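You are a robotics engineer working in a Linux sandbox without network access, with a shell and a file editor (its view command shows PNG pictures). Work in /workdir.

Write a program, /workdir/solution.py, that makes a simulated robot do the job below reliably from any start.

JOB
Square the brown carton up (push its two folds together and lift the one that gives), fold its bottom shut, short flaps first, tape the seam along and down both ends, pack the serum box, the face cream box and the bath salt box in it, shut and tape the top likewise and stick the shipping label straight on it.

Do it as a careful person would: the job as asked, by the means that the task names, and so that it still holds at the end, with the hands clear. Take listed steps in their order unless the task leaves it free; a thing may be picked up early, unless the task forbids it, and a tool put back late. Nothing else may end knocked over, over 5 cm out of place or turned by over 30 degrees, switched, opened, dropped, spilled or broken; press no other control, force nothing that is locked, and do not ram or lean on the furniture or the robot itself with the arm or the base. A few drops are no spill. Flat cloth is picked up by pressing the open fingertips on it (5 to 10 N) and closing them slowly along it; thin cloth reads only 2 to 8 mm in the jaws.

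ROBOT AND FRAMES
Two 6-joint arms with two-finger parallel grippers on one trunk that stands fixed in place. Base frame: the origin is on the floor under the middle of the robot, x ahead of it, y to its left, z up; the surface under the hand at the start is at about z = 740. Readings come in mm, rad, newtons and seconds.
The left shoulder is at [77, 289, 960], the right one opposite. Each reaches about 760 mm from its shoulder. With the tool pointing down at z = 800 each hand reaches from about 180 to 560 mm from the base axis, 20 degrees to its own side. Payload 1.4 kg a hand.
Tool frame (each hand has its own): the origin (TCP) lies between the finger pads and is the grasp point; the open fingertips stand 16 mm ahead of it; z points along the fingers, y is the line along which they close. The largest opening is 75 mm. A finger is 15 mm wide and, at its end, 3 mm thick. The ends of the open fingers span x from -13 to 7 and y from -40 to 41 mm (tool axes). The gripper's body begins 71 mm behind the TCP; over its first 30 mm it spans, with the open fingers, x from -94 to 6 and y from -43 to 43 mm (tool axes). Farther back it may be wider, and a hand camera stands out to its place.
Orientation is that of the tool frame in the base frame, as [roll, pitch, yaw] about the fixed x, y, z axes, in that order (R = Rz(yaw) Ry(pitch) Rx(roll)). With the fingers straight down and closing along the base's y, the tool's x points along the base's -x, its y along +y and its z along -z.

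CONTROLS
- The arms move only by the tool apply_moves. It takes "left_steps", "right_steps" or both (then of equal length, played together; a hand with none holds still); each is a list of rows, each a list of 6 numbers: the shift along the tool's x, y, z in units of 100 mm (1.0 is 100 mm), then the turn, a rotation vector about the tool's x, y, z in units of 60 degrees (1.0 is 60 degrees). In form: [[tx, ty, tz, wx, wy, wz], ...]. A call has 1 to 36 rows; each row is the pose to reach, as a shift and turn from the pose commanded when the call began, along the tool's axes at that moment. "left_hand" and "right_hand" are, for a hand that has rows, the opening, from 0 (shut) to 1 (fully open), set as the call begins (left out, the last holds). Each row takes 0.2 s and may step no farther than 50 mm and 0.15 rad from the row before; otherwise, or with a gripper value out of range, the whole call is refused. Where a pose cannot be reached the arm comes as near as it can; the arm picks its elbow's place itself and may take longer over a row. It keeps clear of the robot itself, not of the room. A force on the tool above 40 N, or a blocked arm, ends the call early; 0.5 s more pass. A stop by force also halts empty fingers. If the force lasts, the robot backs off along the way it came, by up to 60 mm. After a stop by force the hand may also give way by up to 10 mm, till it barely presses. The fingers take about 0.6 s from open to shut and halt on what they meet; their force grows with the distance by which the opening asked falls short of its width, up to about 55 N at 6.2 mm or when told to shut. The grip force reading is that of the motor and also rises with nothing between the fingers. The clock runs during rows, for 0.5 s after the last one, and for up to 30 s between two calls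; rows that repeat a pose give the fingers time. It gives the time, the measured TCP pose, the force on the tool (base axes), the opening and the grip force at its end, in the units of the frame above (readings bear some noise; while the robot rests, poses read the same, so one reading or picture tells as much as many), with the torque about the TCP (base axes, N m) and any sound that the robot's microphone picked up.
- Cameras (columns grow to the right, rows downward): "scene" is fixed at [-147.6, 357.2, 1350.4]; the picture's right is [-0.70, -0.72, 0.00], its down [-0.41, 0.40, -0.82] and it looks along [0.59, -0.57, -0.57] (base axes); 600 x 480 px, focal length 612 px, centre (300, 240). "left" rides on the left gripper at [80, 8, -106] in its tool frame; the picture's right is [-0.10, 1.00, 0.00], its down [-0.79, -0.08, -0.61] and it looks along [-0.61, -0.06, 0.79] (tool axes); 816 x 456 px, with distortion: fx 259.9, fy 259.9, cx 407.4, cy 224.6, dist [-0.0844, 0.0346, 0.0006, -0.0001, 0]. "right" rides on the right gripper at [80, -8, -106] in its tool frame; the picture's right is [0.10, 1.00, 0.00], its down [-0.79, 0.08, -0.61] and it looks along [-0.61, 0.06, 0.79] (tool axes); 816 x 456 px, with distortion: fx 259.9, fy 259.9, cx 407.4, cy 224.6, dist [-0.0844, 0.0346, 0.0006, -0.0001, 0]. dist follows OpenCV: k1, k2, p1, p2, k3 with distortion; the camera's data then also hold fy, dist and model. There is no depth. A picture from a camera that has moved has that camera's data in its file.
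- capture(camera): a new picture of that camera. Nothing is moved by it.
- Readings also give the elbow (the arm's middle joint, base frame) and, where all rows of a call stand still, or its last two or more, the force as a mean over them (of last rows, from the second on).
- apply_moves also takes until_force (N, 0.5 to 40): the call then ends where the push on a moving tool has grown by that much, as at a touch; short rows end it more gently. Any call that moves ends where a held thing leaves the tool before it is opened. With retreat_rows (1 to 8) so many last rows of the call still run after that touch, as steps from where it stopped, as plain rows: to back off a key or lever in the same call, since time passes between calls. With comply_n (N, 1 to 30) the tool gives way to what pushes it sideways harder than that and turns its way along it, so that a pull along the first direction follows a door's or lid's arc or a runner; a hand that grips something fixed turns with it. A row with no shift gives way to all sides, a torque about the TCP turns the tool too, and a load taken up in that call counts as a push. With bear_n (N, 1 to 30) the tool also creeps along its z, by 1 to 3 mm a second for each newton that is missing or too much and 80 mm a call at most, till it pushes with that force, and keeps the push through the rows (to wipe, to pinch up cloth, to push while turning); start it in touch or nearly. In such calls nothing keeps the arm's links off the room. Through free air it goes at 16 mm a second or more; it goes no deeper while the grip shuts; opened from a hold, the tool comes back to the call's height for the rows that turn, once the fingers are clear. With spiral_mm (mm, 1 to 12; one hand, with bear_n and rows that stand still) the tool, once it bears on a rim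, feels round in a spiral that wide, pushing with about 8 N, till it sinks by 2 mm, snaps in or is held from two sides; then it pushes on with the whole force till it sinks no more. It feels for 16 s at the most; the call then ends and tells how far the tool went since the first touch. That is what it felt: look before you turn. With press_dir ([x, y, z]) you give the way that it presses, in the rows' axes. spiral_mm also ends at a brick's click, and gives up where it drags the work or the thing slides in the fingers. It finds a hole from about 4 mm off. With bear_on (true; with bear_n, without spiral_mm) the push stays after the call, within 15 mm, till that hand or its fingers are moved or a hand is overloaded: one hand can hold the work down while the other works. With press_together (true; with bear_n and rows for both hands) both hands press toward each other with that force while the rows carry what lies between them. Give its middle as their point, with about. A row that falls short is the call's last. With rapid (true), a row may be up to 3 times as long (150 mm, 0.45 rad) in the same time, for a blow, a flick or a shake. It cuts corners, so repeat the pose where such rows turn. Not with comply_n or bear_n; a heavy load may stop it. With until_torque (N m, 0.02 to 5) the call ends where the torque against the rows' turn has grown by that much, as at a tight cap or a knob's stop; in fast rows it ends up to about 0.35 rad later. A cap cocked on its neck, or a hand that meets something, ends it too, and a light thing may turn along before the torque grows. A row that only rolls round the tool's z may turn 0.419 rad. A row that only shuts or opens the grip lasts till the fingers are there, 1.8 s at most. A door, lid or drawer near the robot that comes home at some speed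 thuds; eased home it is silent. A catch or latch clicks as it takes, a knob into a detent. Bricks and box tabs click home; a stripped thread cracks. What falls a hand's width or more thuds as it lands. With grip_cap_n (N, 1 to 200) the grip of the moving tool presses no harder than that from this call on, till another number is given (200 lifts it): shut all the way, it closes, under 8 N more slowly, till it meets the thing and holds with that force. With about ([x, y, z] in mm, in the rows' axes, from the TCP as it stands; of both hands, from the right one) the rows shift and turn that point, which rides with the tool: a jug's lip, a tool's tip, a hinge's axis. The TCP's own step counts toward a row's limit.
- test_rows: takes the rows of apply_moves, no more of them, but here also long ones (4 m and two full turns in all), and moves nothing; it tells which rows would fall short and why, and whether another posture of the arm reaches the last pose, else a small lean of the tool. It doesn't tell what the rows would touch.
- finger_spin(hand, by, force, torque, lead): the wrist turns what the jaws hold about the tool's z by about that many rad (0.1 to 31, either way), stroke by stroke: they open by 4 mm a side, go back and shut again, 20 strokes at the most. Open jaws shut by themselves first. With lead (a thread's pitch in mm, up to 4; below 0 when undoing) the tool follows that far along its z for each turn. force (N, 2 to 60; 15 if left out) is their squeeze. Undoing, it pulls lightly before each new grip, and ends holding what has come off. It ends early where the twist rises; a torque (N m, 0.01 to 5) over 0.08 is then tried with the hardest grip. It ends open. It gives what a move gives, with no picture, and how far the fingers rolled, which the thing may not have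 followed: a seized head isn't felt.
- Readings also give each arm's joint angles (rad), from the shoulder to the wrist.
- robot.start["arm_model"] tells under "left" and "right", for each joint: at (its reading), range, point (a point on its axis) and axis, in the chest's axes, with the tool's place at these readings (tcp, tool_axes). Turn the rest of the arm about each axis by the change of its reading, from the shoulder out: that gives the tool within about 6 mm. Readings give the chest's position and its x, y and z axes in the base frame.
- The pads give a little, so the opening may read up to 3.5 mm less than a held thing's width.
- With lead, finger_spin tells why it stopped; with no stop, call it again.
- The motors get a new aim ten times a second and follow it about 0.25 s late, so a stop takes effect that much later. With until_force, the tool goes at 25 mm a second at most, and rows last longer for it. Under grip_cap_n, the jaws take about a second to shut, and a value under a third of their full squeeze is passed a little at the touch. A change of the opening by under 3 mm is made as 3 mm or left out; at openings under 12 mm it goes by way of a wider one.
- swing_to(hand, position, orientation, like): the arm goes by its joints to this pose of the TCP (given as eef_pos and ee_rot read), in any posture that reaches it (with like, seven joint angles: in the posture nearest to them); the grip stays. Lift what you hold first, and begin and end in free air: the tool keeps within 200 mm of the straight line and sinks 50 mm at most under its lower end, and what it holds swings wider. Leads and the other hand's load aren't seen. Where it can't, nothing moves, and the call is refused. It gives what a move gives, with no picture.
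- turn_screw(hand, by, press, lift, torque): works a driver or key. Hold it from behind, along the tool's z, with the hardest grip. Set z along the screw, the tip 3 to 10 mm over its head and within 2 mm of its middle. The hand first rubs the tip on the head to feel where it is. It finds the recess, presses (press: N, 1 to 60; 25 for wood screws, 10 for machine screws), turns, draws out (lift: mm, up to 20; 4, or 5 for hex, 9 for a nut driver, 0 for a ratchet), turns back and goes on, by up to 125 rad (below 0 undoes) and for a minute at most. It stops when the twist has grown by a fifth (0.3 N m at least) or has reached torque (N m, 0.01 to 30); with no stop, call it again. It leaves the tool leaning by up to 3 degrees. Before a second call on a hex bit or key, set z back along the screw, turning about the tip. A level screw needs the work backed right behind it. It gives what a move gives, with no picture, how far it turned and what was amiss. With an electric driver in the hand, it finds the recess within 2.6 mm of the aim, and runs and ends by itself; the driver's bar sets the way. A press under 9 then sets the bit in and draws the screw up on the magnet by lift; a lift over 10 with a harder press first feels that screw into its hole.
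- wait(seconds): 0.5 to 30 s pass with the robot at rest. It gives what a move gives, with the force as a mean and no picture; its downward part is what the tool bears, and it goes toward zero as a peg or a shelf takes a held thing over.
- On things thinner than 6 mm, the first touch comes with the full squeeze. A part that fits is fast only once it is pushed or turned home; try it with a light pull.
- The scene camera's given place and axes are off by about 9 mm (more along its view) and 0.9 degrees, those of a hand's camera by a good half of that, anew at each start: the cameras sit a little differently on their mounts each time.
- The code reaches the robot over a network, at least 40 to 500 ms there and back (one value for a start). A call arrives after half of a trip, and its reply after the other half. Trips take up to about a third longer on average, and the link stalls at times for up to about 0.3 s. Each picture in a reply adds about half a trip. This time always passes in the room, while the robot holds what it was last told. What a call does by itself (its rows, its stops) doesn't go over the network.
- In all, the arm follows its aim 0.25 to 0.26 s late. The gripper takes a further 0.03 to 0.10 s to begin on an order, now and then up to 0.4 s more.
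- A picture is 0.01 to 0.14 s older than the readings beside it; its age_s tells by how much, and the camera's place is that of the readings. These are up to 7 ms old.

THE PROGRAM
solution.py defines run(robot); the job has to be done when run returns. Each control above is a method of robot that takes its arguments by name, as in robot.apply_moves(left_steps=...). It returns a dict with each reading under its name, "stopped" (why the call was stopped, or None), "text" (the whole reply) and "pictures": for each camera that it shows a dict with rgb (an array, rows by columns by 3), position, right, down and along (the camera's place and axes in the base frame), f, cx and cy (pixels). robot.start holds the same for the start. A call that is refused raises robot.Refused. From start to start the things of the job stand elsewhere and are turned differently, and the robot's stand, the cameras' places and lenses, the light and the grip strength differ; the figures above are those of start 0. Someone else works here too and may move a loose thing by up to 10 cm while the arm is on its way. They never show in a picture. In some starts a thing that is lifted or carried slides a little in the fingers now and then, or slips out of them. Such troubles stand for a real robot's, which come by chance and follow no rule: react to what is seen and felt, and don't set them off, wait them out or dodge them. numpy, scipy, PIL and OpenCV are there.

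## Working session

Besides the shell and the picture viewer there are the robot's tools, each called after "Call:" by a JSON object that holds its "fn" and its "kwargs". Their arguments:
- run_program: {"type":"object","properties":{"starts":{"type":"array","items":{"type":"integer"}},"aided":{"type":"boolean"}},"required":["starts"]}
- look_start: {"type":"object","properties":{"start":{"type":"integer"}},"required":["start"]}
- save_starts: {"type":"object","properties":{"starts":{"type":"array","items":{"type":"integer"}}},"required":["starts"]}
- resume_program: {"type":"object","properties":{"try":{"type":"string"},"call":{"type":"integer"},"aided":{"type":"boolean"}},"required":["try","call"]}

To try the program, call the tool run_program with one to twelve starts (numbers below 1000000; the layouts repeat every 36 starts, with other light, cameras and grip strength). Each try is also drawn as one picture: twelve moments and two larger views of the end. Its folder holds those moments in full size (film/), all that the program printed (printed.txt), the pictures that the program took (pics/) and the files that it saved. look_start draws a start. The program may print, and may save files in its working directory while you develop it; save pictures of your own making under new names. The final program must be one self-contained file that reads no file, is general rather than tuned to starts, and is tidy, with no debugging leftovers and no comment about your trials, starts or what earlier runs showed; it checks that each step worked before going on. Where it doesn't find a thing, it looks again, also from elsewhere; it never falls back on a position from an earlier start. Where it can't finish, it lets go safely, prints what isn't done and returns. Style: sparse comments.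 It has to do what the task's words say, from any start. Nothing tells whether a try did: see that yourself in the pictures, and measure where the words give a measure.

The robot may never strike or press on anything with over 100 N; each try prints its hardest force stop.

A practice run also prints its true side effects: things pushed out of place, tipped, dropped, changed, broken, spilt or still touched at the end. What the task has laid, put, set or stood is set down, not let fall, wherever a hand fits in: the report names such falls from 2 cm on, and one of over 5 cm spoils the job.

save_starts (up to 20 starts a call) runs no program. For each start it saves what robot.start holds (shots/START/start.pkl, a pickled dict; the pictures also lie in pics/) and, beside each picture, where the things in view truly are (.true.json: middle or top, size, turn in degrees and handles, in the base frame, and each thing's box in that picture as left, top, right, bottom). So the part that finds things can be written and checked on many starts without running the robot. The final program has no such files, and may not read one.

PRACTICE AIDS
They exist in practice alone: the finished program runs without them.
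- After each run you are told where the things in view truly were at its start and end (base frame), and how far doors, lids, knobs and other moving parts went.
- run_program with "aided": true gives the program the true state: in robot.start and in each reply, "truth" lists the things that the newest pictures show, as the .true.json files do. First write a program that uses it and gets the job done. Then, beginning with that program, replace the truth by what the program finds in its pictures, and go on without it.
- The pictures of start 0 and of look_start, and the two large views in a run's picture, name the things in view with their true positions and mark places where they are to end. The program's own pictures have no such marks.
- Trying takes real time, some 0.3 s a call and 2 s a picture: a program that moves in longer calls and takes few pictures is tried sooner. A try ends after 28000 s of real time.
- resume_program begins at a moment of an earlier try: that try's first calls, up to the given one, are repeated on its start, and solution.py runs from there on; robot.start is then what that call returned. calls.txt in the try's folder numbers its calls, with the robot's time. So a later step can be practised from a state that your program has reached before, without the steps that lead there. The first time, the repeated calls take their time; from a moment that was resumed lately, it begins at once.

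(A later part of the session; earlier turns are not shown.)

View /workdir/w/c.png

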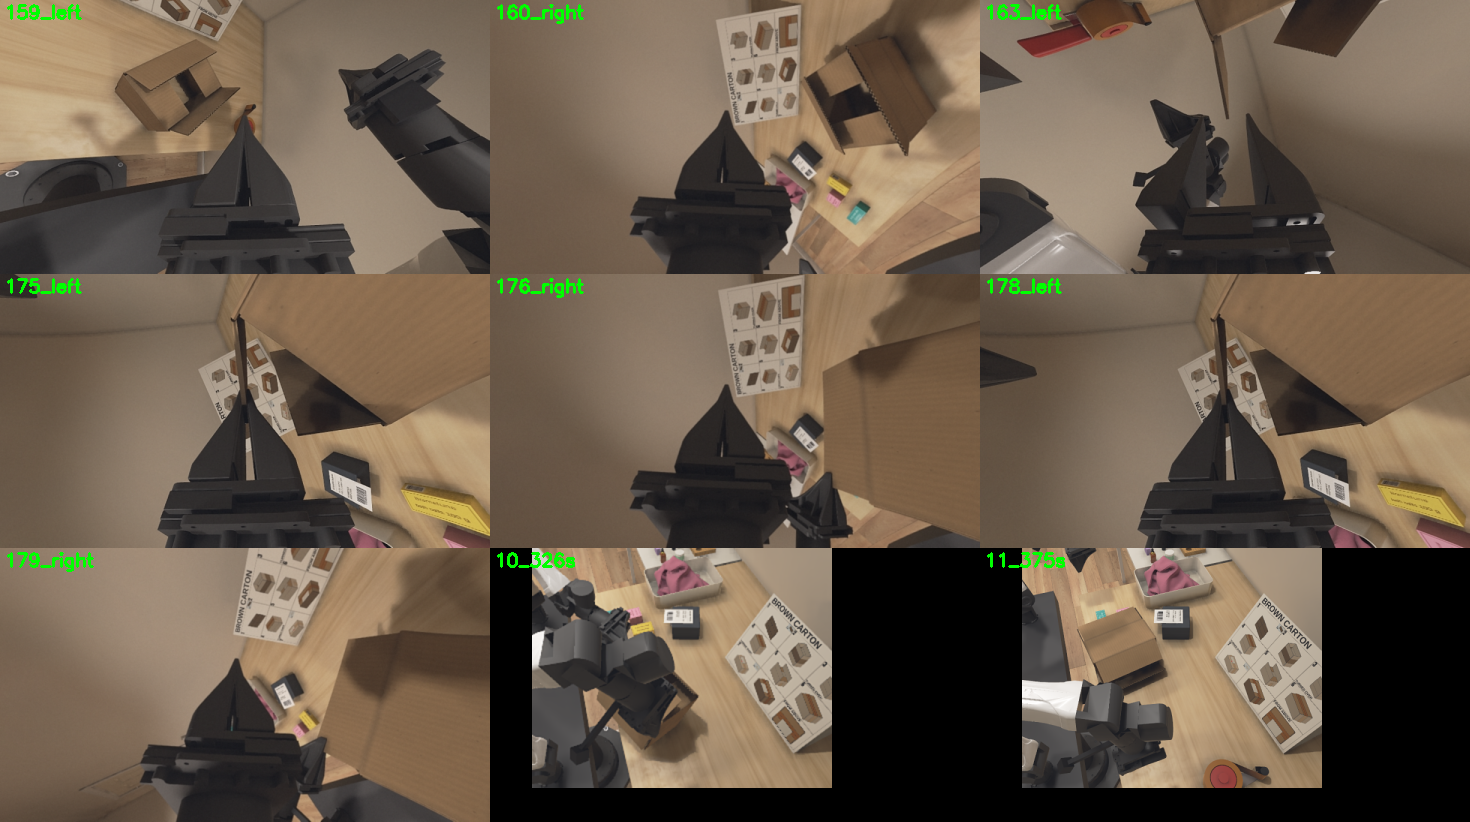

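View /workdir/w/v3.png

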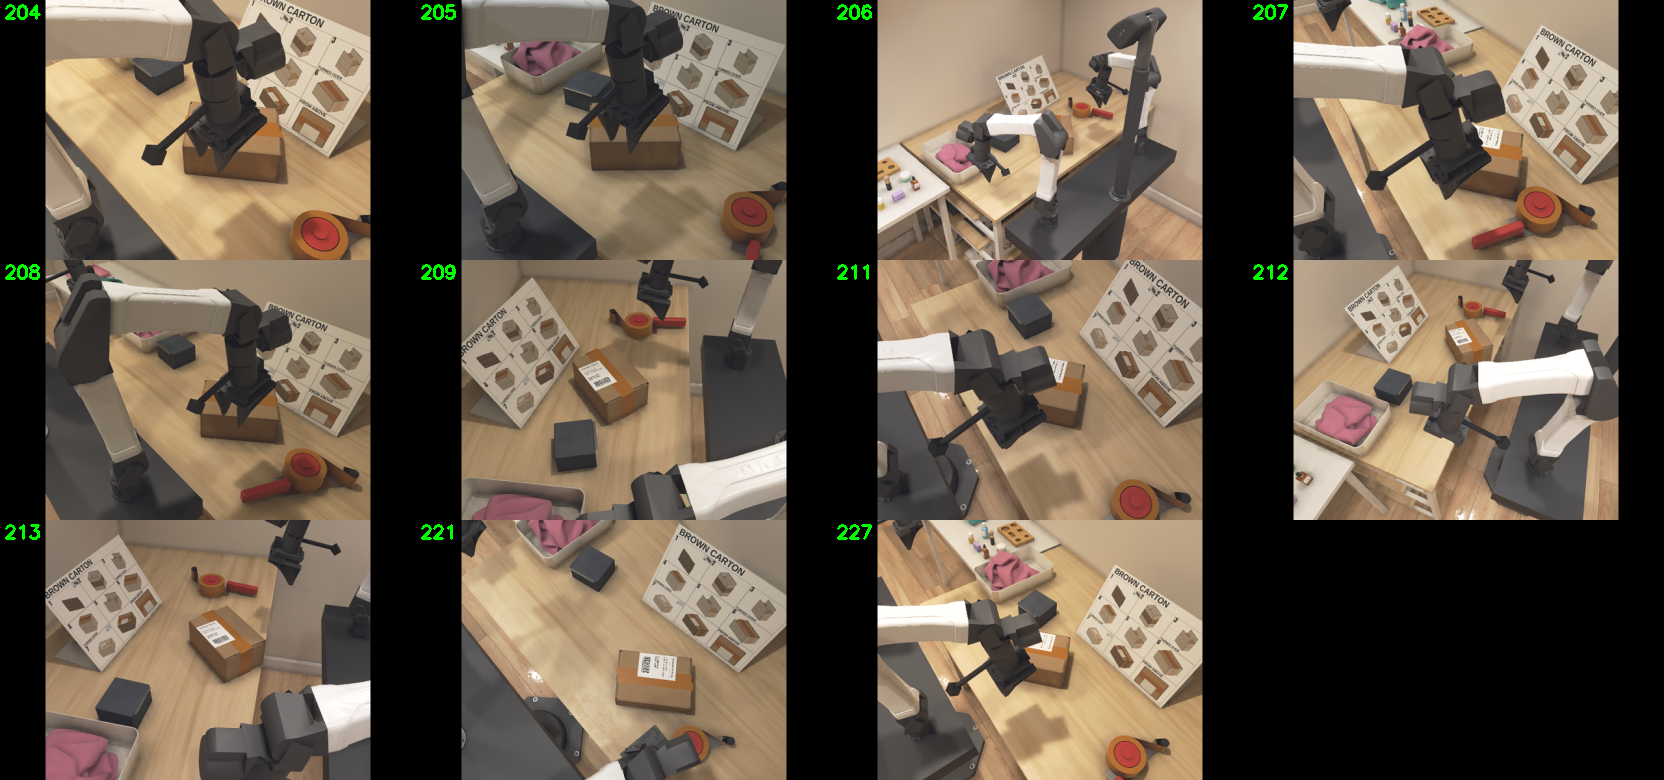

